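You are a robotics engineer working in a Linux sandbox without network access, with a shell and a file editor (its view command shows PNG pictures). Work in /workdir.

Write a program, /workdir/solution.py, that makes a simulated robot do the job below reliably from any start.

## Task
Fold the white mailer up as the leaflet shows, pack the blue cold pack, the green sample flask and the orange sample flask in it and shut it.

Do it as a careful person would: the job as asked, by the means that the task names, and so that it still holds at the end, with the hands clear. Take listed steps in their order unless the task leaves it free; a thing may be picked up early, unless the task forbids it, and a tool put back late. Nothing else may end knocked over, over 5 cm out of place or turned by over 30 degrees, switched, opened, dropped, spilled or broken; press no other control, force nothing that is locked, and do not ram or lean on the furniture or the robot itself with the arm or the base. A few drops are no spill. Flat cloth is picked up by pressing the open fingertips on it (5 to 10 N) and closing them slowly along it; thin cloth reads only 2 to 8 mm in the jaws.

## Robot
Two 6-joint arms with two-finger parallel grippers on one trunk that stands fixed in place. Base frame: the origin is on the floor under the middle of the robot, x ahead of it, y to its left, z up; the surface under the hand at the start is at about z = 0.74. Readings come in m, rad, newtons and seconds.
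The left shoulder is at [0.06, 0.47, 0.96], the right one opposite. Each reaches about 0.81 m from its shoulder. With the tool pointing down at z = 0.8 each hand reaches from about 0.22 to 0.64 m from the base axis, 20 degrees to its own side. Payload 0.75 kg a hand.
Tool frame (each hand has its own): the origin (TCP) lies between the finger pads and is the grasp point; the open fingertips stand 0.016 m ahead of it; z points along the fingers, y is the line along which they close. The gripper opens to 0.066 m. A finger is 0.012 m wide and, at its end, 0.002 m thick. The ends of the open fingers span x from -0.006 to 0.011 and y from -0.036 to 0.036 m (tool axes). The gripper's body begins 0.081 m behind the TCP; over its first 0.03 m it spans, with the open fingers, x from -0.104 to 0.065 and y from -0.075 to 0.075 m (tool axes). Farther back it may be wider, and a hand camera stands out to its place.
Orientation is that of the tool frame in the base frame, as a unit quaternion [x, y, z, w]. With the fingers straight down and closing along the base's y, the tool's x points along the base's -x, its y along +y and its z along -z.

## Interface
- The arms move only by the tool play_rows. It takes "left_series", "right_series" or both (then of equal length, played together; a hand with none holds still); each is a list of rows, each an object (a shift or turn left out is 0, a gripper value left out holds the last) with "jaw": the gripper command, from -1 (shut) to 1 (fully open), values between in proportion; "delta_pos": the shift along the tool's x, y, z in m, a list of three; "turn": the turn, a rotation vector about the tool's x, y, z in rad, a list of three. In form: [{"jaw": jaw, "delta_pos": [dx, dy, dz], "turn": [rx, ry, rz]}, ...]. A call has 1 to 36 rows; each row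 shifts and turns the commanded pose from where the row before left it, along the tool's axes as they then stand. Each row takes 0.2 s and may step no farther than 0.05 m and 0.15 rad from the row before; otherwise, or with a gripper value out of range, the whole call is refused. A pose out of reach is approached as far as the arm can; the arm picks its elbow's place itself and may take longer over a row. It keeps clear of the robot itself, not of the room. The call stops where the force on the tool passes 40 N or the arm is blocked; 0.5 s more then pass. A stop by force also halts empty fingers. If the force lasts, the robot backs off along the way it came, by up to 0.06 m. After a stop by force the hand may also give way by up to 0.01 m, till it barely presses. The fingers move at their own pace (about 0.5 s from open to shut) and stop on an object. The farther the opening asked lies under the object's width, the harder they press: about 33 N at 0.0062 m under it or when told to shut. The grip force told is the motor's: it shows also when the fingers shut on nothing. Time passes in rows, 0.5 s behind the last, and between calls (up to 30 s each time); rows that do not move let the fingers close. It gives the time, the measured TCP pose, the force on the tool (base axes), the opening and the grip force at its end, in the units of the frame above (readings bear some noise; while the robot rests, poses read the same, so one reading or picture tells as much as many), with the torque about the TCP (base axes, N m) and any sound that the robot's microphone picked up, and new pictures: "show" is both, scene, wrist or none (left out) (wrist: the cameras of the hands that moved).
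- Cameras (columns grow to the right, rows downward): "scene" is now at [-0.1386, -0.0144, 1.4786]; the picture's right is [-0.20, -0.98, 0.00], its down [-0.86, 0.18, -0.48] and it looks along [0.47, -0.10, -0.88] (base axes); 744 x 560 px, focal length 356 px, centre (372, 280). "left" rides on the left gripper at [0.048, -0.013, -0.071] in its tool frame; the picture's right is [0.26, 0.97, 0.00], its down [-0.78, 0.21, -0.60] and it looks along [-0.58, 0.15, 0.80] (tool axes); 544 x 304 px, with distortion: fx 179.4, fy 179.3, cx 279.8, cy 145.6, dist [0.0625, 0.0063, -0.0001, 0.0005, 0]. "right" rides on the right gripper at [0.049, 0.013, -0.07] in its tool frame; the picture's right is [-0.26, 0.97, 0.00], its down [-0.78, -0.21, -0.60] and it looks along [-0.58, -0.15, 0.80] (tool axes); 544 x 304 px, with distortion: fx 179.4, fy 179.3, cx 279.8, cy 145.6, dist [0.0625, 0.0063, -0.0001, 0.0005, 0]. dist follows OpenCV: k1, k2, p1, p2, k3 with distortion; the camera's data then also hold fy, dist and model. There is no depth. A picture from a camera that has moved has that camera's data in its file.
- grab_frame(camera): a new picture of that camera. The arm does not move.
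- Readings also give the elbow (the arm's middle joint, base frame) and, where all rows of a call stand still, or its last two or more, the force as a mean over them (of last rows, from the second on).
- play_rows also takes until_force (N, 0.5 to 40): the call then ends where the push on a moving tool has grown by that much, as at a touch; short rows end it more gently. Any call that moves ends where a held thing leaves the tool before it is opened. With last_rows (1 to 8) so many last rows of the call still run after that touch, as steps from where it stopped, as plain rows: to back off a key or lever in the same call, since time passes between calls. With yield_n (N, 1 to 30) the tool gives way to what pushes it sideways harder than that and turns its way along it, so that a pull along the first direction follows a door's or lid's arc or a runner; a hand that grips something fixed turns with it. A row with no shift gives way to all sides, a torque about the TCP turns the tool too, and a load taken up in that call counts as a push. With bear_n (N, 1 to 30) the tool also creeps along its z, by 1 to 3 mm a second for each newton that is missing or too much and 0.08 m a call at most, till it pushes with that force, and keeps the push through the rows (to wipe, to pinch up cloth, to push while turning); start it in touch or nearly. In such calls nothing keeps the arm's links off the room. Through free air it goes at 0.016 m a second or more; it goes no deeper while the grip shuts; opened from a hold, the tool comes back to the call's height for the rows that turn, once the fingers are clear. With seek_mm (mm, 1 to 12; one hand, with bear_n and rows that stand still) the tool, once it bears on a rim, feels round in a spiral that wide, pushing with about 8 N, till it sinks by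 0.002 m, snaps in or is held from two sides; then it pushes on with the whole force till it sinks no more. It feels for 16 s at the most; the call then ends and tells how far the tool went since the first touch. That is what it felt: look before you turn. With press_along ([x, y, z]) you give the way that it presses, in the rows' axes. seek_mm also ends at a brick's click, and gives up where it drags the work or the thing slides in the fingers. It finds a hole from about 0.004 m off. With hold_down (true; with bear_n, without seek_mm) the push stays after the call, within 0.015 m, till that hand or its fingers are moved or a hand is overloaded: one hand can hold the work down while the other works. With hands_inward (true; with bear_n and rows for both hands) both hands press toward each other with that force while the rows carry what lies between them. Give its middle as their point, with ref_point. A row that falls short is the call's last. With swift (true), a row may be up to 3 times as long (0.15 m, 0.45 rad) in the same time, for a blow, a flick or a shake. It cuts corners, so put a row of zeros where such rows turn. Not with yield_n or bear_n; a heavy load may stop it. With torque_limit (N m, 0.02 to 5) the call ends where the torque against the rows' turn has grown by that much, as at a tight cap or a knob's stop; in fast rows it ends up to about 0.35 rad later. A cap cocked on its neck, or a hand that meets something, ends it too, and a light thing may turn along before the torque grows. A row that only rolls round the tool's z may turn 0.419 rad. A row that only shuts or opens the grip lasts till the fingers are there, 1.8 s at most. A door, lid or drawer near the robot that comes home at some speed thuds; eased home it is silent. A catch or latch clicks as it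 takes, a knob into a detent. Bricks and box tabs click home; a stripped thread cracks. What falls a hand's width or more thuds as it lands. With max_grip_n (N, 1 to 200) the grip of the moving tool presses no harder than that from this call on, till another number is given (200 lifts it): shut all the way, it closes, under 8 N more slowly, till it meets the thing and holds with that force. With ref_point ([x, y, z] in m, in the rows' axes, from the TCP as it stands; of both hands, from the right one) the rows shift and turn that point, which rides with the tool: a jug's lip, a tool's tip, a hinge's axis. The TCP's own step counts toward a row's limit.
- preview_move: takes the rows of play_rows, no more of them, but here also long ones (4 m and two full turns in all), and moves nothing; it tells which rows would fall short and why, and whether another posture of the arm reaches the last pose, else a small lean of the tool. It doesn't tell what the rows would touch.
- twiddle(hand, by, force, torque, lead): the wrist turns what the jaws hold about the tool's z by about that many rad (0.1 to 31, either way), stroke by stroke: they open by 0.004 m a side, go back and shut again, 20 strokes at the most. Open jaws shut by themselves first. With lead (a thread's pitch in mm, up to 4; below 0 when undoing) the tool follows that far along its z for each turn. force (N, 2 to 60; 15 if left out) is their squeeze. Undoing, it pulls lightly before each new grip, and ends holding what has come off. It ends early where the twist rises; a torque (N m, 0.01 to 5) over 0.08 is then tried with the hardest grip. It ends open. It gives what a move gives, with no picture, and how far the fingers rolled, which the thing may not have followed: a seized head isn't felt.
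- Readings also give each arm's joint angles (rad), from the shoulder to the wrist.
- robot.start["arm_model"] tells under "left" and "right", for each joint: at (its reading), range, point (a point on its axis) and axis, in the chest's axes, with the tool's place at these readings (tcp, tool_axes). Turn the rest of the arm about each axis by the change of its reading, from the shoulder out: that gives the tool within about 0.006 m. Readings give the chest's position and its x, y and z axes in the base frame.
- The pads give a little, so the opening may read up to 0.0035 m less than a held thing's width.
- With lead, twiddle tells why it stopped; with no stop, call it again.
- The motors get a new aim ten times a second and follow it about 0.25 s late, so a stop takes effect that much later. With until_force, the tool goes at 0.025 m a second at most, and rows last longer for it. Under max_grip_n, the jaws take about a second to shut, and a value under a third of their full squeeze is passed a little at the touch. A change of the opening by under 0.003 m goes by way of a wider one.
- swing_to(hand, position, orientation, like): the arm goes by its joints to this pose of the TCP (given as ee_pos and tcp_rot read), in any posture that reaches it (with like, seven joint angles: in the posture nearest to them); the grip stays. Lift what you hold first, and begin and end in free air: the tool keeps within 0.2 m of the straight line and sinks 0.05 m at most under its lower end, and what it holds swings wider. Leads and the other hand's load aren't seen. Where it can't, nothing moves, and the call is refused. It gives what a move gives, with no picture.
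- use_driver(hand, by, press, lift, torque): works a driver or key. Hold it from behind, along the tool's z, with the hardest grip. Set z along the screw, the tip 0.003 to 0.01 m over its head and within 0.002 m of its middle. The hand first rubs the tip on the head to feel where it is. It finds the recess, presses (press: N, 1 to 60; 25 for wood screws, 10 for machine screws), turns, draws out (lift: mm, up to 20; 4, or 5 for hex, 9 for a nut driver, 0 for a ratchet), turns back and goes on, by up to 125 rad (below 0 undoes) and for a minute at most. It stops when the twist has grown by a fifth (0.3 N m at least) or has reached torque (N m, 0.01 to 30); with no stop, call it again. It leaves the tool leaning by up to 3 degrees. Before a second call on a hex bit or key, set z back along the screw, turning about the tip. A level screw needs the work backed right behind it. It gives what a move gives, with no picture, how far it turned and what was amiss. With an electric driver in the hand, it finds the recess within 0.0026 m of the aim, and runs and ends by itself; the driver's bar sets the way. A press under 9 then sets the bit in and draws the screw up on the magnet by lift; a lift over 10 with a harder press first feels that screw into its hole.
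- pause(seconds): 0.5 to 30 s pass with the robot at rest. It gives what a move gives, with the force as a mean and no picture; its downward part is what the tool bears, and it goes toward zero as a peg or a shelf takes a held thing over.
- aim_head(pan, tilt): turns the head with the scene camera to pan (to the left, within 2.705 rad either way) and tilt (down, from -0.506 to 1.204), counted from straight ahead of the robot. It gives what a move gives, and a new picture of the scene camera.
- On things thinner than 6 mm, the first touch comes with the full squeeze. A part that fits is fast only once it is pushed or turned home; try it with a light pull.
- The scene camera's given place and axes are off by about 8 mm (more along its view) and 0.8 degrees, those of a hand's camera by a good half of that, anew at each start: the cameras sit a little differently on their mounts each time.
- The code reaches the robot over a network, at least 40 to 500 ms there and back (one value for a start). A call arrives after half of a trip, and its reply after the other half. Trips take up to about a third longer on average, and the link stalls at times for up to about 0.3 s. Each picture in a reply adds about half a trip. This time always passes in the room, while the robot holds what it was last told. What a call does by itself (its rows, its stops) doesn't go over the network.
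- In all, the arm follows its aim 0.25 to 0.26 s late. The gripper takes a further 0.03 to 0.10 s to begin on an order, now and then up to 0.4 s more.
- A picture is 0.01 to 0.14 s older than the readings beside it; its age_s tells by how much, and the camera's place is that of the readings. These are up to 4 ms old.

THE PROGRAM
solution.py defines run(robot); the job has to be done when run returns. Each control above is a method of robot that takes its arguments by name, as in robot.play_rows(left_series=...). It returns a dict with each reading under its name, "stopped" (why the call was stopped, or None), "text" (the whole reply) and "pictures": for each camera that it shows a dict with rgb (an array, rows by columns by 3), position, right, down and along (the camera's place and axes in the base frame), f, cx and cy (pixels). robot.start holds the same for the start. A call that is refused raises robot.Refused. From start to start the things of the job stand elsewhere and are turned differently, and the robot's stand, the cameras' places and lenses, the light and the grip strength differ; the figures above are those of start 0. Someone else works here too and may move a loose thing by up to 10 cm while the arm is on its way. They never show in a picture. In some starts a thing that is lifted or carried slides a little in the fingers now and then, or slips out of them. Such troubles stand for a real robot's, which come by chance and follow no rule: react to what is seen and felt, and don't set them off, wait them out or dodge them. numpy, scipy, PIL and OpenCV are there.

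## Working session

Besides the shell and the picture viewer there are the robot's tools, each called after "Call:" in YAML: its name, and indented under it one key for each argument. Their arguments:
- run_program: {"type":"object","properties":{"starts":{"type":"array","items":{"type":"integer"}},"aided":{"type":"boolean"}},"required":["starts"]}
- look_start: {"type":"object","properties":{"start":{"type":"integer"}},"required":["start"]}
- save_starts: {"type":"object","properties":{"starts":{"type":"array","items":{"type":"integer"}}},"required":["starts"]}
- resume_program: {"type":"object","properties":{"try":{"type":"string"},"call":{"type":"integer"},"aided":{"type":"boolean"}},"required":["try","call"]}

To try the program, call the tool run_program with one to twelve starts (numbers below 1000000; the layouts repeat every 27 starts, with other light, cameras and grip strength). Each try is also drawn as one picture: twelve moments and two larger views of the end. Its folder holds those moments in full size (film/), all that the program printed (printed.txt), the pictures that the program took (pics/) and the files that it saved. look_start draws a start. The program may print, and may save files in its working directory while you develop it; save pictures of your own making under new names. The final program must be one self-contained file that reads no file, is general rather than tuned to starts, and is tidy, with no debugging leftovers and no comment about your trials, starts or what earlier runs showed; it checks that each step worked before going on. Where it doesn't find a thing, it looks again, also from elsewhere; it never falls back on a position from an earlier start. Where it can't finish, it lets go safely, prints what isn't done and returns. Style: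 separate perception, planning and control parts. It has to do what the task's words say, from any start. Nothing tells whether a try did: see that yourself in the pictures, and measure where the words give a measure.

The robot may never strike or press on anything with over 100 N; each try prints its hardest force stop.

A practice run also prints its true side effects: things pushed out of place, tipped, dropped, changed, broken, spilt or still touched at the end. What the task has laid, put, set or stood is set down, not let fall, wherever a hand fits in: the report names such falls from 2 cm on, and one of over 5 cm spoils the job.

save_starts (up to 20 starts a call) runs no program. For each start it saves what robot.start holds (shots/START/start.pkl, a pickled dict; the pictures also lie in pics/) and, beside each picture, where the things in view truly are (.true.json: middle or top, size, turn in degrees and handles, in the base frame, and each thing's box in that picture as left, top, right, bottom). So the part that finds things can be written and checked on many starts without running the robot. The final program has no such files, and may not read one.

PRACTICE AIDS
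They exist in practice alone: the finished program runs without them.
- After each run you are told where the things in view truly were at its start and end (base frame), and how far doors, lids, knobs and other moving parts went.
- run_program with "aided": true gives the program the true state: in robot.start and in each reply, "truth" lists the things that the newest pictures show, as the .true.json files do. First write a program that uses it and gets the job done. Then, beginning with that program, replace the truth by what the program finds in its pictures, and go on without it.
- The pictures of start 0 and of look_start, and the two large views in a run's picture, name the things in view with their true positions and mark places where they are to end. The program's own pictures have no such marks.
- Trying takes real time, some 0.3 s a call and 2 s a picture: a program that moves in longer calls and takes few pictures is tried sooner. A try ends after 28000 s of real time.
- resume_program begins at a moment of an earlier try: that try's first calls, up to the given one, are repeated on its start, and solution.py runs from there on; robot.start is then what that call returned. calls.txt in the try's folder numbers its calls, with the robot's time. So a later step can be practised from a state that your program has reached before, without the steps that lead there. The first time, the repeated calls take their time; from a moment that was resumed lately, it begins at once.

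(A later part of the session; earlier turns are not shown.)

```bash
cd /workdir; ls; wc -l dev/*; ls runs; cat dev/lib0.py dev/flatfit.py dev/fingfit.py dev/kin.py dev/exp_lib.py dev/mk.sh dev/mont.py
```

```text
dev
pics
runs
shots
solution.py
start0
tmp
   55 dev/exp_lib.py
   52 dev/fingfit.py
   47 dev/flatfit.py
   23 dev/kin.py
   17 dev/lib0.py
    1 dev/mk.sh
   19 dev/mont.py
  214 total
003_start3
004_start6
005_start6
006_start6
007_start6
008_start6
009_start6
010_start6
011_start33
011_start6
011_start60
012_start12
012_start6
import numpy as np, time, pickle, json
from scipy.spatial.transform import Rotation as Rot
np.set_printoptions(precision=4,suppress=True,linewidth=200)
def pose(r,h): return np.array(r[h+'_ee_pos']), Rot.from_quat(r[h+'_tcp_rot']).as_matrix()
DOWN=np.diag([-1.,1,-1])
def rz(a): return Rot.from_rotvec([0,0,np.radians(a)]).as_matrix()
def ry(a): return Rot.from_rotvec([0,np.radians(a),0]).as_matrix()
def rx(a): return Rot.from_rotvec([np.radians(a),0,0]).as_matrix()
def rows_to(p0,R0,p1,R1,n=None,step=0.03,astep=0.12,jaw=None):
    rv=Rot.from_matrix(R0.T@R1).as_rotvec()
    if n is None: n=int(max(1,np.ceil(np.linalg.norm(p1-p0)/step),np.ceil(np.linalg.norm(rv)/astep)))
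    out=[];R=R0
    for i in range(n):
        row={'delta_pos':[float(x) for x in R.T@(p1-p0)/n],'turn':[float(x) for x in rv/n]}
        if jaw is not None: row['jaw']=jaw
        out.append(row); R=R@Rot.from_rotvec(rv/n).as_matrix()
    return out
import numpy as np, cv2
from scipy.spatial.transform import Rotation as Rot
from scipy import ndimage
HALF=[(316.5,0),(316.5,58),(314,68),(308,74),(299,76.5),(249,77.5),(249,82),(241,82),(220,146.5),(185,146.5),(172,141),(160,132),(150,121),(143,110),(138,97),(136,82),None,
      (131,90),(131,121),(117,144.5),(66,144.5),None,(60,150),(60,168),(56.5,170),(56,175),(53,248.5),(-53,248.5),(-56,175),(-56.5,170),(-60,168),(-60,150),None,(-66,144.5),(-117,144.5),(-131,121),(-131,90),(-134,90),(-134,15)]
def outline(step=4):
    P=[];N=[]
    for a,b in zip(HALF,HALF[1:]):
        if a is None or b is None: continue
        a=np.array(a,float);b=np.array(b,float);L=np.linalg.norm(b-a)
        if L<6: continue
        n=int(max(1,L//step)); d=(b-a)/L
        for t in (np.arange(n)+.5)/n:
            for s in (1,-1):
                q=a+t*(b-a); P.append([q[0],s*q[1],0]); N.append([d[1],-s*d[0],0])
    return np.array(P)/1000,np.array(N)
def campose(pic): return np.array(pic['position']),np.stack([pic['right'],pic['down'],pic['along']],1)
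def proj(pic,C):
    x=C[...,0]/C[...,2];y=C[...,1]/C[...,2]
    k=pic.get('dist',np.zeros(5)); r2=x*x+y*y; g=1+k[0]*r2+k[1]*r2*r2
    xd=x*g+2*k[2]*x*y+k[3]*(r2+2*x*x); yd=y*g+k[2]*(r2+2*y*y)+2*k[3]*x*y
    return np.stack([pic['cx']+pic['f']*xd-.5,pic['cy']+pic.get('fy',pic['f'])*yd-.5],-1)
def fit(pic,c,R,PW,NW,ranges=(25,25,16,16,10,6,4,3,3),sp=0.008,sr=0.05):
    rgb=pic['rgb'].astype('f4'); B=cv2.GaussianBlur(rgb.min(2),(0,0),.7); V=rgb.max(2)
    x=np.zeros(6)
    def pr(x,P): 
        RR=Rot.from_rotvec(x[3:]).as_matrix()@R
        C=(P-c-x[:3])@RR; C[:,2]=np.maximum(C[:,2],1e-3); return proj(pic,C)
    for rg in ranges:
        q=pr(x,PW); n=pr(x,PW+0.001*NW)-q; t=pr(x,PW+0.001*np.cross(NW,[0,0,1]))-q
        t/=np.linalg.norm(t,axis=1,keepdims=True); m=np.stack([t[:,1],-t[:,0]],1); n=m*np.sign((m*n).sum(1))[:,None]
        s=np.arange(-rg-3,rg+3.1,.5); S=q[:,None]+s[None,:,None]*n[:,None]
        b=ndimage.map_coordinates(B,[S[...,1],S[...,0]],order=1,cval=np.nan)
        v=ndimage.map_coordinates(V,[S[...,1],S[...,0]],order=1,cval=np.nan)
        g=(b[:,4:-8]-b[:,8:-4])*(b[:,:-12]>np.percentile(B,97)*0.55)*(v[:,12:]>np.percentile(B,97)*0.36)
        g=np.nan_to_num(g); ss=s[6:-6]
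        k=np.argmax(g*np.exp(-.5*(ss/rg)**2),1); k=np.clip(k,1,len(ss)-2); i=np.arange(len(k))
        ok=g[i,k]>20; den=g[i,k-1]-2*g[i,k]+g[i,k+1]
        d=ss[k]+np.clip(.25*(g[i,k-1]-g[i,k+1])/np.where(den<0,den,-1e9),-.5,.5)
        tgt=q+d[:,None]*n
        for _ in range(3):
            q0=pr(x,PW); e=((tgt-q0)*n).sum(1)
            J=np.stack([((pr(x+1e-5*np.eye(6)[j],PW)-q0)*n).sum(1)/1e-5 for j in range(6)],1)
            sc=max(.5,rg/5); w=ok/(1+(e/sc)**2)/sc**2/4
            Pm=np.diag([1/sp**2]*3+[1/sr**2]*3)
            x+=np.linalg.solve(J.T@(w[:,None]*J)+Pm,J.T@(w*e)-Pm@x)
    return x,(ok&(abs(e)<1)).sum(),np.median(abs(e[ok])),pr(x,PW)
import numpy as np, cv2
from scipy import ndimage
from scipy.spatial.transform import Rotation as Rot
# finger corners (x, y beyond the pad, z): outer +x edge D-A, tip A2-B, inner -x edge B-C
FING=dict(D=[0.020,0.020,-0.025],A=[0.008,0.002,0.016],A2=[0.008,0,0.016],B=[-0.003,0,0.016],C=[-0.022,0,-0.035])
def finger_pts(F,width):
    P=[];T=[];S=[]
    for s in (1,-1):
        for a,b,n in (('D','A',14),('A2','B',6),('B','C',14)):
            a=np.array(F[a],float);b=np.array(F[b],float)
            for t in np.linspace(.08 if n>6 else .2,.94 if n>6 else .8,n):
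                P.append((a+t*(b-a)+[0,width/2,0])*[1,s,1]); T.append((b-a)*[1,s,1]/np.linalg.norm(b-a)); S.append(s)
    return np.array(P),np.array(T),np.array(S)
def cam_in_tool(r,h):
    p,T=pose(r,h); c,R=campose(r['pictures'][h]); return T.T@(c-p),T.T@R
def fproj(pic,c,R,x,P): return proj(pic,(P-c-x[:3])@(Rot.from_rotvec(x[3:]).as_matrix()@R))
def fnormals(pic,c,R,x,P,T,S):
    q=fproj(pic,c,R,x,P); t=fproj(pic,c,R,x,P+1e-3*T)-q; t/=np.linalg.norm(t,axis=1,keepdims=True)
    return q,np.stack([-t[:,1],t[:,0]],1)*S[:,None]
def samp(G,q): return ndimage.map_coordinates(G,[q[...,1],q[...,0]],order=1,mode='nearest')
def fcoarse(pic,c,R,P,T,S):
    G=np.log(cv2.GaussianBlur(pic['rgb'][...,1].astype('f4'),(0,0),1.5)+15)
    q,n=fnormals(pic,c,R,np.zeros(6),P,T,S)
    g=np.arange(-0.016,0.0161,0.0016); X=np.stack(np.meshgrid(g,g,g),-1).reshape(-1,3)
    Q=proj(pic,(P[None]-c-X[:,None])@R)
    sc=np.minimum(samp(G,Q+3*n)-samp(G,Q-3*n),0.5).mean(1)-0.01*(X**2).sum(1)/0.005**2/3
    return np.r_[X[np.argmax(sc)],0,0,0]
def fedges(pic,c,R,x,P,T,S,rg):
    G=cv2.GaussianBlur(pic['rgb'][...,1].astype('f4'),(0,0),.7)
    q,n=fnormals(pic,c,R,x,P,T,S); s=np.arange(-rg-1,rg+1.1,.5); b=samp(G,q[:,None]+s[None,:,None]*n[:,None])
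    g=b[:,4:]-b[:,:-4]; ss=s[2:-2]; k=np.clip(np.argmax(g,1),1,len(ss)-2); i=np.arange(len(k))
    den=g[i,k-1]-2*g[i,k]+g[i,k+1]
    d=ss[k]+np.clip(.25*(g[i,k-1]-g[i,k+1])/np.where(den<0,den,-1e9),-.5,.5)
    return q+d[:,None]*n,n,(g[i,k]>15)&(q[:,1]<300)&(q[:,0]>3)&(q[:,0]<540)
FING={'D': [0.0174, 0.0205, -0.025], 'A': [0.0088, 0.0024, 0.017], 'A2': [0.0088, 0.0001, 0.017], 'B': [-0.0009, 0.0001, 0.0169], 'C': [-0.0194, 0.0052, -0.035]}
def mount(r,h):
    """true camera pose in the tool frame"""
    pic=r['pictures'][h]; c,R=cam_in_tool(r,h); w=r[h+'_grip_width']; PTS=finger_pts(FING,0.066 if w>.065 else w)
    x=fcoarse(pic,c,R,*PTS); Pm=np.diag([1/.005**2]*3+[1/.005**2]*3)
    for rg in (6,4,3,2):
        t,n,ok=fedges(pic,c,R,x,*PTS,rg)
        for _ in range(3):
            q=fproj(pic,c,R,x,PTS[0]); e=((t-q)*n).sum(1)
            J=np.stack([((fproj(pic,c,R,x+1e-5*np.eye(6)[j],PTS[0])-q)*n).sum(1)/1e-5 for j in range(6)],1)
            sc=rg/5; w=ok/(1+(e/sc)**2)/sc**2
            x=x+np.linalg.solve(J.T@(w[:,None]*J)+Pm,J.T@(w*e)-Pm@x)
    return c+x[:3],Rot.from_rotvec(x[3:]).as_matrix()@R
def true_pose(r,h,mt,c,yaw,dR0=np.eye(3)):
    P,N=outline(); pic=r['pictures'][h]; PW=P@rz(yaw).T+[c[0],c[1],0.7428]; NW=N@rz(yaw).T
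    p,T=pose(r,h); T=dR0@T; cp,R=p+T@mt[0],T@mt[1]
    x,n,e,q=fit(pic,cp,R,PW,NW); R=Rot.from_rotvec(x[3:]).as_matrix()@R; Tt=R@mt[1].T
    return cp+x[:3]-Tt@mt[0],Tt,n,e
class Kin:
    def __init__(s,start,h):
        m=start['arm_model'][h]; k=[0,1,3,4,5,6]; s.k=k
        s.q0=np.array(m['at'])[k]; s.lim=np.array(m['range'])[k]; s.pt=np.array(m['point'])[k]+start['chest position']
        s.ax=np.array(m['axis'])[k]; s.ax/=np.linalg.norm(s.ax,axis=1,keepdims=True)
        s.p0=np.array(m['tcp'])+start['chest position']; s.R0=Rot.from_matrix(np.array(m['tool_axes']).T).as_matrix()
    def fk(s,q):
        R=np.eye(3);t=np.zeros(3);A=[];P=[]
        Q=Rot.from_rotvec(s.ax*(q-s.q0)[:,None]).as_matrix()
        for i in range(6):
            A.append(R@s.ax[i]);P.append(R@s.pt[i]+t)
            t=R@(s.pt[i]-Q[i]@s.pt[i])+t; R=R@Q[i]
        p=R@s.p0+t; A=np.array(A);P=np.array(P)
        return p,R@s.R0,np.vstack([np.cross(A,p-P).T,A.T]),P
    def ik(s,p,R,q):
        q=np.array(q,float)
        for i in range(40):
            p1,R1,J,_=s.fk(q); e=np.r_[p-p1,0.2*Rot.from_matrix(R@R1.T).as_rotvec()]; J[3:]*=0.2
            if np.linalg.norm(e)<2e-4: break
            d=J.T@np.linalg.solve(J@J.T+1e-4*np.eye(6),e); d*=min(1,.4/abs(d).max())
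            q=np.clip(q+d,s.lim[:,0],s.lim[:,1])
        return q,np.linalg.norm(e)
def joints(r,h): return np.array(r[h+'_joint angles'])[[0,1,3,4,5,6]]
SHORT={'front wall':'F','back wall':'B','left front ear':'LFe','right front ear':'RFe','left back ear':'LBe','right back ear':'RBe','left outer wall':'Lo','left wall top':'Lt','left inner wall':'Li','right outer wall':'Ro','right wall top':'Rt','right inner wall':'Ri','lid':'lid','left lid wing':'Lw','right lid wing':'Rw','tuck flap':'flap'}
def tstr(r):
    T={t['name']:t for t in r.get('truth',[])}; s=''
    if 'white mailer' in T: m=T['white mailer']; s=f"base {m['centre']} yaw {m['yaw']+90:.0f} tilt {m['tilt']} |"
    for k,v in SHORT.items():
        t=T.get('white mailer '+k)
        if t and abs(t['now'])>=0.5: s+=f" {v}={t['now']:.0f}"
    return s
class Rig:
    def __init__(s,robot):
        s.robot=robot; s.r=robot.start; s.cmd={h:pose(s.r,h) for h in ['left','right']}
        s.dR={h:np.eye(3) for h in s.cmd}; s.dp={h:np.zeros(3) for h in s.cmd}; s.log=[]; s.n=0
    def true(s,h):
        p,R=pose(s.r,h); return p+s.dp[h],s.dR[h]@R
    def go(s,left=None,right=None,show=None,step=0.03,astep=0.12,tag='',sync=False,**kw):
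        rows={}
        for h,way in (('left',left),('right',right)):
            if way is None: continue
            if isinstance(way,tuple): way=[way]
            rows[h]=[]
            for w in way:
                p,R=np.array(w[0])-s.dp[h],s.dR[h].T@w[1]
                rows[h]+=rows_to(*s.cmd[h],p,R,step=step,astep=astep,jaw=w[2] if len(w)>2 else None); s.cmd[h]=(p,R)
        n=max(map(len,rows.values()))
        for h in rows: rows[h]+=[{}]*(n-len(rows[h]))
        for i in range(0,n,36):
            k=dict(kw)
            if show and i+36>=n: k['show']=show
            s.r=r=s.robot.play_rows(**{h+'_series':rows[h][i:i+36] for h in rows},**k); s.n+=1; s.log.append(r)
            if r['stopped']: break
        out=f"#{s.n} {tag}"
        for h in rows:
            q,Q=pose(r,h); e=q-s.cmd[h][0]; a=np.degrees(Rot.from_matrix(Q@s.cmd[h][1].T).as_rotvec())
            out+=f" {h[0]} {np.round(q+s.dp[h],4)} err {np.round(e*1000,1)} {np.round(a,1)} F {r[h+'_ft_force']} w {r[h+'_grip_width']}"
            if sync or r['stopped'] or np.linalg.norm(e)>0.025 or np.linalg.norm(a)>8: s.cmd[h]=(q,Q); out+=' SYNC'
        print(out, r['stopped'] or '', tstr(r) if show else '', *[l for l in r['text'].split('\n') if any(w in l for w in ('sound','short','click','heard'))])
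        return r
    def calib(s,h,c,yaw):
        P,N=outline(); pic=s.r['pictures'][h]; PW=P@rz(yaw).T+[c[0],c[1],0.7428]; NW=N@rz(yaw).T
        cp,R=campose(pic); x,n,e,q=fit(pic,cp,R,PW,NW)
        p,T=pose(s.r,h); dR=Rot.from_rotvec(x[3:]).as_matrix()
        s.dR[h]=dR; s.dp[h]=cp+x[:3]+dR@(p-cp)-p
        print('calib',h,n,round(e,2),s.dp[h]*1000,np.degrees(x[3:]))
def at(tip,R,off=(0,0,0.016)): return np.array(tip)-R@np.array(off)
class Box:
    def __init__(s,r=None,c=None,yaw=0):
        s.c=np.array([c[0],c[1],.74]) if c else None; s.yaw=yaw
        if r: s.upd(r)
    def upd(s,r):
        for t in r.get('truth',[]):
            if t['name']=='white mailer': s.c=np.array([*t['centre'][:2],.74]); s.yaw=t['yaw']+90
    @property
    def M(s): return rz(s.yaw)
    def __call__(s,u,v,z=0): return s.c+s.M@np.array([u,v,z])
dn=lambda R:[float(x) for x in R.T@[0,0,-1]]
cat dev/lib0.py dev/flatfit.py dev/fingfit.py dev/kin.py dev/exp_lib.py - > solution.py
import sys, numpy as np, cv2, os
from PIL import Image
# usage: mont.py out cols scale files...
out,cols,scale=sys.argv[1],int(sys.argv[2]),float(sys.argv[3])
ims=[]
for f in sys.argv[4:]:
    crop=None
    if ':' in f: f,c=f.split(':'); crop=[int(x) for x in c.split(',')]
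    im=np.array(Image.open(f).convert('RGB'))
    if crop: im=im[crop[1]:crop[3],crop[0]:crop[2]]
    if ('left' in f or 'right' in f) : im=im[::-1,::-1]
    im=cv2.resize(im,None,fx=scale,fy=scale,interpolation=cv2.INTER_CUBIC)
    im=(255*(im/255.)**0.75).astype(np.uint8)
    cv2.putText(im,os.path.basename(f)[:-4],(4,16),0,0.55,(255,255,0),1)
    ims.append(im)
h=max(i.shape[0] for i in ims); w=max(i.shape[1] for i in ims)
rows=-(-len(ims)//cols); M=np.zeros((rows*h,cols*w,3),np.uint8)
for k,i in enumerate(ims): M[k//cols*h:k//cols*h+i.shape[0],k%cols*w:k%cols*w+i.shape[1]]=i
Image.fromarray(M).save(out)
```

View /workdir/start0/pics/000_scene.png

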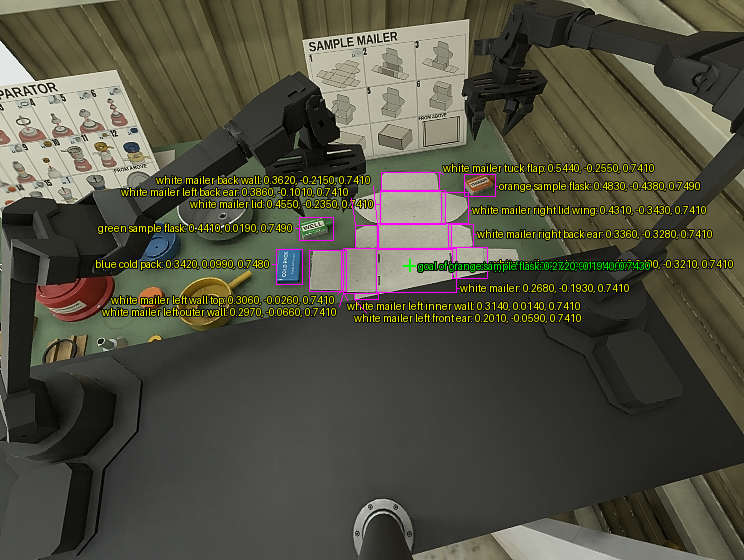

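```bash
cd /workdir; ls tmp pics shots/0 shots/0/pics runs/012_start6 runs/012_start6/pics | head -120; cat shots/0/pics/000_scene.true.json | head -c 7000
```

```text
pics:

runs/012_start6:
calls.txt
film
film.png
log.pkl
log.txt
pics
printed.txt
solution.py

runs/012_start6/pics:
000_left.json
000_left.png
000_right.json
000_right.png
000_scene.json
000_scene.png
002_right.json
002_right.png
004_right.json
004_right.png
005_right.json
005_right.png
006_right.json
006_right.png
008_right.json
008_right.png
009_right.json
009_right.png
011_right.json
011_right.png
012_right.json
012_right.png
014_right.json
014_right.png
015_right.json
015_right.png
016_right.json
016_right.png
018_right.json
018_right.png
019_right.json
019_right.png
021_right.json
021_right.png
022_right.json
022_right.png
024_right.json
024_right.png
025_right.json
025_right.png
026_right.json
026_right.png
028_right.json
028_right.png
029_right.json
029_right.png
031_right.json
031_right.png
032_right.json
032_right.png
033_right.json
033_right.png
035_right.json
035_right.png
036_right.json
036_right.png
040_left.json
040_left.png
042_left.json
042_left.png
044_left.json
044_left.png
046_left.json
046_left.png
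048_left.json
048_left.png
049_left.json
049_left.png
051_left.json
051_left.png
052_left.json
052_left.png
054_left.json
054_left.png
056_left.json
056_left.png
057_left.json
057_left.png
059_left.json
059_left.png
060_left.json
060_left.png
062_left.json
062_left.png
063_left.json
063_left.png
065_left.json
065_left.png
066_left.json
066_left.png
067_left.json
067_left.png
069_left.json
069_left.png
070_left.json
070_left.png
072_left.json
072_left.png
073_left.json
073_left.png
074_left.json
074_left.png
076_left.json
076_left.png
077_left.json
077_left.png

{"time_s": 0.0, "things": [{"name": "white mailer", "centre": [0.268, -0.193, 0.741], "size": [0.186, 0.118, 0.003], "yaw": -103.0, "tilt": 0, "foot_top_z": [0.74, 0.743], "box": [376, 248, 456, 292]}, {"name": "blue cold pack", "centre": [0.342, 0.099, 0.748], "size": [0.09, 0.055, 0.017], "yaw": -10.0, "tilt": 0, "foot_top_z": [0.74, 0.757], "box": [276, 249, 302, 284]}, {"name": "white mailer inside", "top": [0.272, -0.194, 0.743], "size": [0.142, 0.091], "yaw": -103.0}, {"name": "green sample flask", "centre": [0.441, 0.019, 0.749], "size": [0.082, 0.045, 0.018], "yaw": -83.0, "tilt": 0, "foot_top_z": [0.74, 0.758], "box": [299, 217, 333, 240]}, {"name": "orange sample flask", "centre": [0.483, -0.438, 0.749], "size": [0.082, 0.045, 0.018], "yaw": -77.0, "tilt": 0, "foot_top_z": [0.74, 0.758], "box": [464, 174, 495, 196]}, {"name": "white mailer right lid wing", "centre": [0.431, -0.343, 0.741], "handles": [[0.435, -0.374, 0.741]], "moves": "turns", "axis": [-0.98, 0.22, 0.0], "pivot": [0.435, -0.315, 0.741], "now": 0.0, "shut_open": [90.0, 0.0], "box": [441, 192, 468, 223]}, {"name": "white mailer left wall top", "centre": [0.306, -0.026, 0.741], "moves": "turns", "axis": [0.98, -0.22, 0.0], "pivot": [0.305,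 -0.029, 0.741], "now": 0.0, "shut_open": [90.0, 0.0], "box": [341, 250, 346, 291]}, {"name": "white mailer left inner wall", "centre": [0.314, 0.014, 0.741], "handles": [[0.321, 0.042, 0.741]], "moves": "turns", "axis": [0.98, -0.22, 0.0], "pivot": [0.306, -0.023, 0.741], "now": 0.0, "shut_open": [90.0, 0.0], "box": [309, 250, 343, 291]}, {"name": "white mailer right back ear", "centre": [0.336, -0.328, 0.741], "handles": [[0.327, -0.347, 0.741]], "moves": "turns", "axis": [-0.98, 0.22, 0.0], "pivot": [0.343, -0.302, 0.741], "now": 0.0, "shut_open": [90.0, 0.0], "box": [448, 224, 473, 247]}, {"name": "white mailer left outer wall", "centre": [0.297, -0.066, 0.741], "moves": "turns", "axis": [0.98, -0.22, 0.0], "pivot": [0.289, -0.102, 0.741], "now": -0.0, "shut_open": [90.0, 0.0], "box": [343, 248, 376, 293]}, {"name": "white mailer left front ear", "centre": [0.201, -0.059, 0.741], "handles": [[0.209, -0.04, 0.741]], "moves": "turns", "axis": [0.98, -0.22, 0.0], "pivot": [0.193, -0.084, 0.741], "now": -0.0, "shut_open": [90.0, 0.0], "box": [354, 293, 378, 299]}, {"name": "white mailer lid", "centre": [0.455, -0.235, 0.741], "moves": "turns", "axis": [-0.22, -0.98, 0.0], "pivot": [0.399, -0.223, 0.741], "now": -0.0, "shut_open": [90.0, 0.0], "box": [380, 190, 445, 224]}, {"name": "white mailer left back ear", "centre": [0.386, -0.101, 0.741], "handles": [[0.387, -0.08, 0.741]], "moves": "turns", "axis": [0.98, -0.22, 0.0], "pivot": [0.383, -0.127, 0.741], "now": 0.0, "shut_open": [90.0, 0.0], "box": [355, 225, 378, 248]}, {"name": "white mailer back wall", "centre": [0.362, -0.215, 0.741], "moves": "turns", "axis": [-0.22, -0.98, 0.0], "pivot": [0.326, -0.206, 0.741], "now": -0.0, "shut_open": [90.0, 0.0], "box": [377, 223, 451, 249]}, {"name": "white mailer tuck flap",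 "centre": [0.544, -0.255, 0.741], "handles": [[0.569, -0.261, 0.741]], "moves": "turns", "axis": [-0.22, -0.98, 0.0], "pivot": [0.511, -0.248, 0.741], "now": -0.0, "shut_open": [90.0, 0.0], "box": [381, 172, 439, 191]}, {"name": "white mailer right outer wall", "centre": [0.24, -0.321, 0.741], "moves": "turns", "axis": [-0.98, 0.22, 0.0], "pivot": [0.248, -0.284, 0.741], "now": -0.0, "shut_open": [90.0, 0.0], "box": [452, 247, 487, 278]}]}
```

```bash
cd /workdir; ls tmp; python3 -c "
from PIL import Image
im=Image.open('shots/6/pics/000_scene.png'); print(im.size)
im.crop((270,0,520,180)).resize((1250,900),Image.LANCZOS).save('tmp/leaf.png')"
```

```text
D.pkl
a.png
b.png
blank.png
geo.py
leaf.png
m0.png
m12.png
m18.png
m24.png
m6.png
outline.py
rect.py
ref.npy
t1.py
t2.py
t3.py
t4.py
t5.py
t6.py
w1.png
w3.png
(744, 560)
```

View /workdir/tmp/leaf.png

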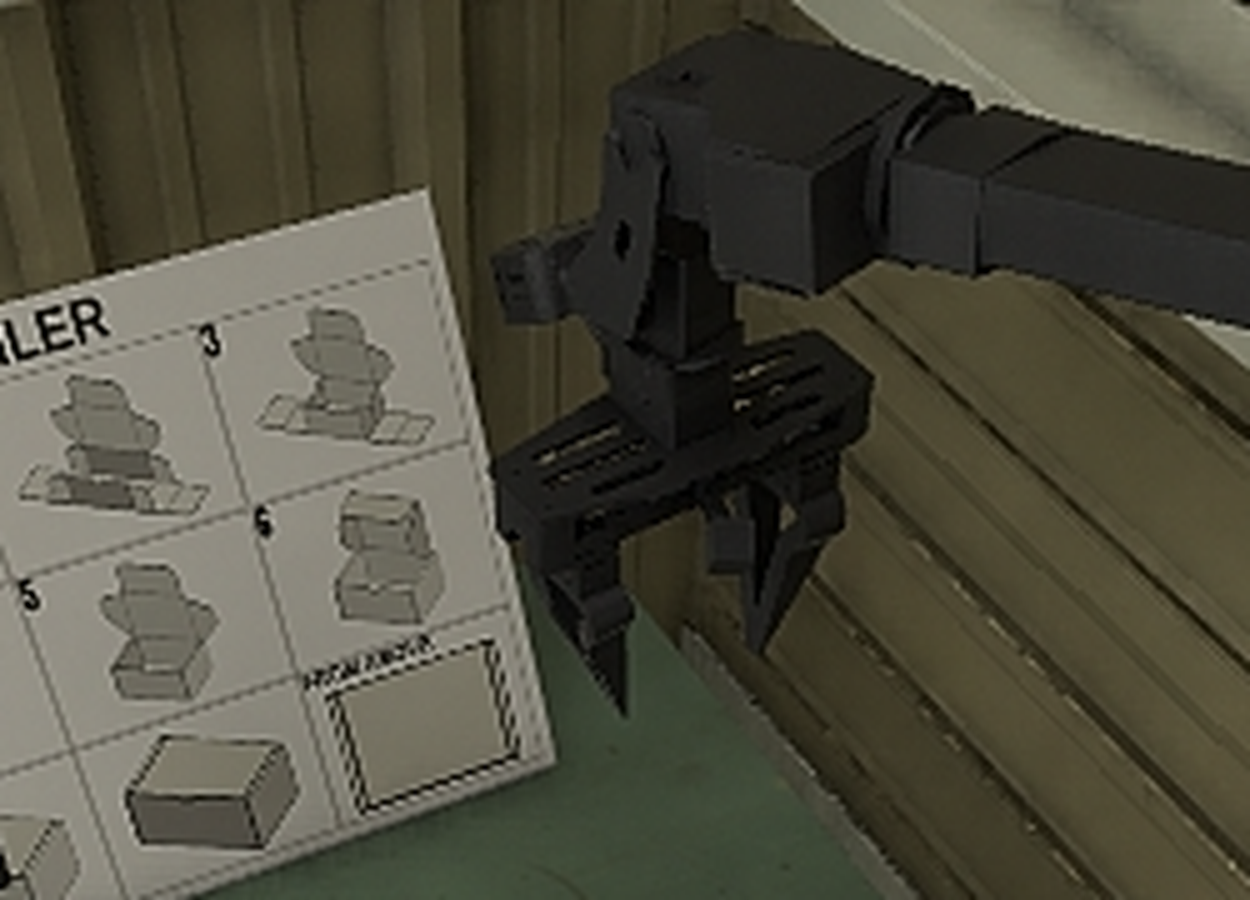

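View /workdir/runs/010_start6/film.png

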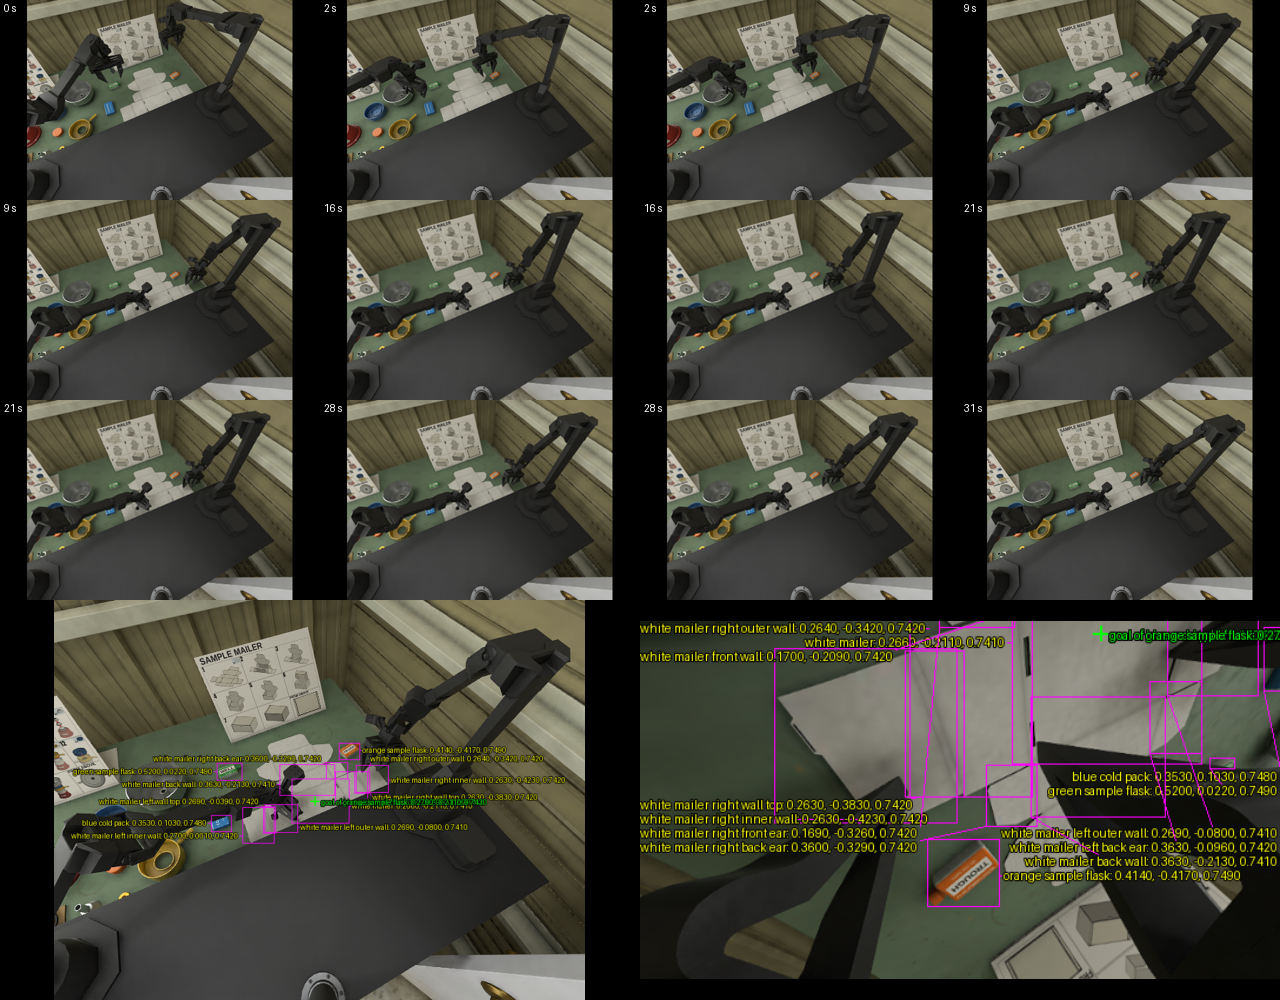

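```bash
cd /workdir; cat tmp/t4.py tmp/t5.py; sed -n '/^def run/,$p' runs/012_start6/solution.py; ls -la --time-style=full-iso runs/012_start6 runs/012_start12 runs/011_*/ | grep -E "solution.py|calls.txt|runs|log"; python3 - <<'E'
import pickle
s=pickle.load(open('shots/0/start.pkl','rb'))
print(s.keys()); print(s['arm_model']); print({k:v for k,v in s['pictures']['scene'].items() if k!='rgb'})
E
```

```text
import pickle,sys,json
for f in ('lib0','flatfit','fingfit','kin'): exec(open(f'dev/{f}.py').read())
np.set_printoptions(precision=1)
D={}
for s,c,yaw in ((6,[.263,-.204],-1),(12,[.283,-.229],-11)):
    log=pickle.load(open(f'runs/012_start{s}/log.pkl','rb'))
    for h in ('right','left'):
        K=Kin(log[0],h); rs=[r for r in log[1:] if h in r['pictures']]; mt=mount(rs[0],h); out=[]
        p,T,n,e=true_pose(rs[0],h,mt,c,yaw); dR=T@pose(rs[0],h)[1].T
        fe=[]
        for r in rs:
            p,T,n,e=true_pose(r,h,mt,c,yaw,dR); q,Q=pose(r,h); f=K.fk(joints(r,h)); fe.append(np.linalg.norm(f[0]-q))
            if n>70 and e<.4: out.append(dict(q=joints(r,h),p=q,R=Q,e=np.r_[p-q,Rot.from_matrix(T@Q.T).as_rotvec()],J=f[2],P=f[3],F=r[h+'_ft_force'],Tq=r[h+'_wrist_torque'],n=n))
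        D[s,h]=out; E=np.array([o['e'] for o in out])
        print(s,h,len(out),'fk err',np.max(fe)*1000,'mean',E.mean(0)[:3]*1000,np.degrees(E.mean(0)[3:]),'sd',E.std(0)[:3]*1000,np.degrees(E.std(0)[3:]))
pickle.dump(D,open('tmp/D.pkl','wb'))
import pickle,numpy as np
np.set_printoptions(precision=2,suppress=True,linewidth=200)
D=pickle.load(open('tmp/D.pkl','rb'))
def sk(v): return np.array([[0,-v[2],v[1]],[v[2],0,-v[0]],[-v[1],v[0],0]])
Z=np.zeros((3,3));I=np.eye(3)
def grav(o):
    # gravity torque of lumped masses
    P=o['P'];J=o['J']; ms=[(1,(P[1]+P[2])/2,.8),(2,(P[2]+P[4])/2,.9),(4,(P[4]+o['p'])/2,.7)]; t=np.zeros(6)
    for k,c,m in ms:
        for i in range(k+1): t[i]+=J[3:,i]@np.cross(c-P[i],[0,0,-9.8*m])
    return t
B=dict(joint=lambda o:o['J'],worldT=lambda o:np.vstack([I,Z]),worldR=lambda o:np.vstack([Z,I]),toolT=lambda o:np.vstack([o['R'],Z]),toolR=lambda o:np.vstack([Z,o['R']]),
  baseR=lambda o:np.vstack([-sk(o['p']-o['P'][1]),I]),sag=lambda o:(o['J']*grav(o))[:,[1,2,4]],scale=lambda o:o['J']*(o['q']-[0,.4,1.5,0,1.2,0]),
  fric=lambda o:o['J']*np.tanh(o['J'].T@np.r_[o['F'],o['Tq']]/.2))
for key,obs in D.items():
    print(key)
    for mdl in (['worldT','worldR'],['joint'],['joint','worldT'],['joint','worldT','toolT','toolR'],['joint','worldT','toolT','toolR','sag'],['joint','worldT','toolT','toolR','baseR'],['joint','worldT','toolT','toolR','scale'],['joint','worldT','toolT','toolR','fric'],['worldT','worldR','toolT','toolR']):
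        w=np.r_[[1]*3,[.2]*3]
        A=np.vstack([np.hstack([B[m](o) for m in mdl])*w[:,None] for o in obs]); b=np.concatenate([o['e']*w for o in obs])
        x=np.linalg.solve(A.T@A+1e-4*np.eye(A.shape[1]),A.T@b); r=(b-A@x).reshape(-1,6)/w
        print('  ','+'.join(mdl),'res mm',r[:,:3].std(0)*1000,'deg',np.degrees(r[:,3:].std(0)), (x*1000).round(0) if len(mdl)==4 else '')
def run(robot):
    import sys; sys.stdout=open('log.txt','w')
    g=Rig(robot); W=Box(robot.start); rng=np.random.default_rng(1)
    for h,o in (('right','left'),('left','right')):
        K=Kin(robot.start,h); sg=1 if h=='left' else -1
        g.go(**{o:([0.36,-sg*0.42,1.0],DOWN)})
        g.go(**{h:(W(0.06,0.1*sg+0.05,0.18),rz(-50*(h=='left'))@ry(10)@DOWN)},show='wrist')
        n=0
        while n<24:
            p=W(rng.uniform(0.02,0.22),rng.uniform(-.22,.22),rng.uniform(0.05,0.16))
            az=np.degrees(np.arctan2(p[1]-sg*.47,p[0]-.06)); t=rng.uniform(-35,35,2)
            R=rx(t[0])@ry(t[1])@rz(az+rng.uniform(-130,130))@DOWN
            if p[0]<0.31: continue
            # the camera has to see the blank
            c=p+R@[.048,0,-.07]; d=R@[-.35,0,.93]; hit=c+d*(0.74-c[2])/d[2]
            if d[2]>-.4 or np.linalg.norm((hit-W(0.08,0))[:2])>0.16: continue
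            q=joints(g.r,h); p0,R0=g.cmd[h]; ok=True; rv=Rot.from_matrix(R0.T@R).as_rotvec()
            for f in np.linspace(.1,1,10):
                q,e=K.ik(p0+f*(p-p0),R0@Rot.from_rotvec(f*rv).as_matrix(),q); ok&=e<1e-3 and q[4]>0.3 and q[2]>0.3
            if not ok or np.linalg.norm(rv)>2: continue
            g.go(**{h:[(p,R),(p,R)]},show='wrist'); n+=1
        g.go(**{h:(g.cmd[h][0]+[0,0,.08],g.cmd[h][1])})
    pickle.dump([robot.start]+g.log,open('log.pkl','wb')); sys.stdout.flush()
runs/011_start33/:
-rw-r--r--  1 agent agent     186 1970-01-01 00:00:00.000000000 +0000 calls.txt
-rw-r--r--  1 agent agent    8300 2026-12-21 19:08:29.038184317 +0000 solution.py
runs/011_start6/:
-rw-r--r--  1 agent agent     187 1970-01-01 00:00:00.000000000 +0000 calls.txt
-rw-r--r--  1 agent agent    8300 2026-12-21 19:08:27.239736237 +0000 solution.py
runs/011_start60/:
-rw-r--r--  1 agent agent     187 1970-01-01 00:00:00.000000000 +0000 calls.txt
-rw-r--r--  1 agent agent    8300 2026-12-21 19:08:28.008265315 +0000 solution.py
runs/012_start12:
-rw-r--r--  1 agent agent     1093 1970-01-01 00:00:00.000000000 +0000 calls.txt
-rw-r--r--  1 agent agent 27353458 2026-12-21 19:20:17.438178107 +0000 log.pkl
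-rw-r--r--  1 agent agent     7948 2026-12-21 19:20:17.446178107 +0000 log.txt
-rw-r--r--  1 agent agent    12916 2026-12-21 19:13:46.728376001 +0000 solution.py
runs/012_start6:
-rw-r--r--  1 agent agent     1092 1970-01-01 00:00:00.000000000 +0000 calls.txt
-rw-r--r--  1 agent agent 27353467 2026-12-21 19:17:35.210172516 +0000 log.pkl
-rw-r--r--  1 agent agent     7800 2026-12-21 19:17:35.214172516 +0000 log.txt
-rw-r--r--  1 agent agent    12916 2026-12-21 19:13:45.901552372 +0000 solution.py
dict_keys(['stopped', 'text', 'time_s', 'left_ee_pos', 'left_tcp_rot', 'left_ft_force', 'left_wrist_torque', 'left_grip_width', 'left_gripper_force', 'left_joint angles', 'left_elbow', 'right_ee_pos', 'right_tcp_rot', 'right_ft_force', 'right_wrist_torque', 'right_grip_width', 'right_gripper_force', 'right_joint angles', 'right_elbow', 'chest position', 'chest axes', 'head pan, tilt', 'pictures', 'arm_model'])
{'left': {'at': [1.12836, 0.70895, 0.0, 0.70407, 0.00209, 1.75318, 1.12155], 'range': [[-3.05433, 3.05433], [-1.81514, 1.22173], [0.0, 0.0], [0.03491, 3.10669], [-3.05433, 3.05433], [-1.8326, 2.19911], [-3.05433, 3.05433]], 'point': [[0.06, 0.47, -0.0481], [0.06, 0.47, 0.0], [0.06, 0.47, 0.0], [0.163, 0.2526, 0.1889], [0.2476, 0.0741, 0.2203], [0.2898, -0.0151, 0.236], [0.2885, -0.0129, 0.1313]], 'axis': [[0.0, 0.0, -1.0], [0.9037, 0.4282, 0.0], [0.0, 0.0, 0.0], [0.9037, 0.4282, 0.0], [-0.4229, 0.8925, -0.157], [0.9038, 0.4279, -0.0021], [0.0125, -0.0215, 0.9997]], 'slides': [False, False, False, False, False, False, False], 'tcp': [0.2874, -0.0108, 0.0363], 'tool_axes': [[-0.9999, 0.0062, 0.0118], [0.0064, 0.9998, 0.0214], [-0.0117, 0.0215, -0.9997]]}, 'right': {'at': [0.25901, 0.09111, 0.0, 1.72072, -0.00122, 1.35088, 0.25726], 'range': [[-3.05433, 3.05433], [-1.81514, 1.22173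], [0.0, 0.0], [0.03491, 3.10669], [-3.05433, 3.05433], [-1.8326, 2.19911], [-3.05433, 3.05433]], 'point': [[0.06, -0.47, -0.048], [0.06, -0.47, 0.0], [0.06, -0.47, 0.0], [0.1437, -0.4478, 0.2933], [0.3315, -0.3981, 0.2456], [0.4253, -0.3732, 0.2217], [0.4232, -0.3739, 0.117]], 'axis': [[0.0, 0.0, 1.0], [-0.2561, 0.9666, 0.0], [0.0, 0.0, 0.0], [-0.2561, 0.9666, 0.0], [0.9387, 0.2487, -0.2388], [-0.2564, 0.9666, -0.0011], [-0.0202, -0.0065, -0.9998]], 'slides': [False, False, False, False, False, False, False], 'tcp': [0.4214, -0.3745, 0.022], 'tool_axes': [[-0.9998, -0.0012, 0.0194], [-0.0014, 1.0, -0.0065], [-0.0194, -0.0065, -0.9998]]}}
{'position': array([-0.1386, -0.0144,  1.4786]), 'right': array([-0.2049, -0.9788,  0.    ]), 'down': array([-0.8603,  0.1801, -0.4769]), 'along': array([ 0.4668, -0.0977, -0.879 ]), 'f': 355.5, 'cx': 372.0, 'cy': 280.0, 'age_s': 0.038}
```

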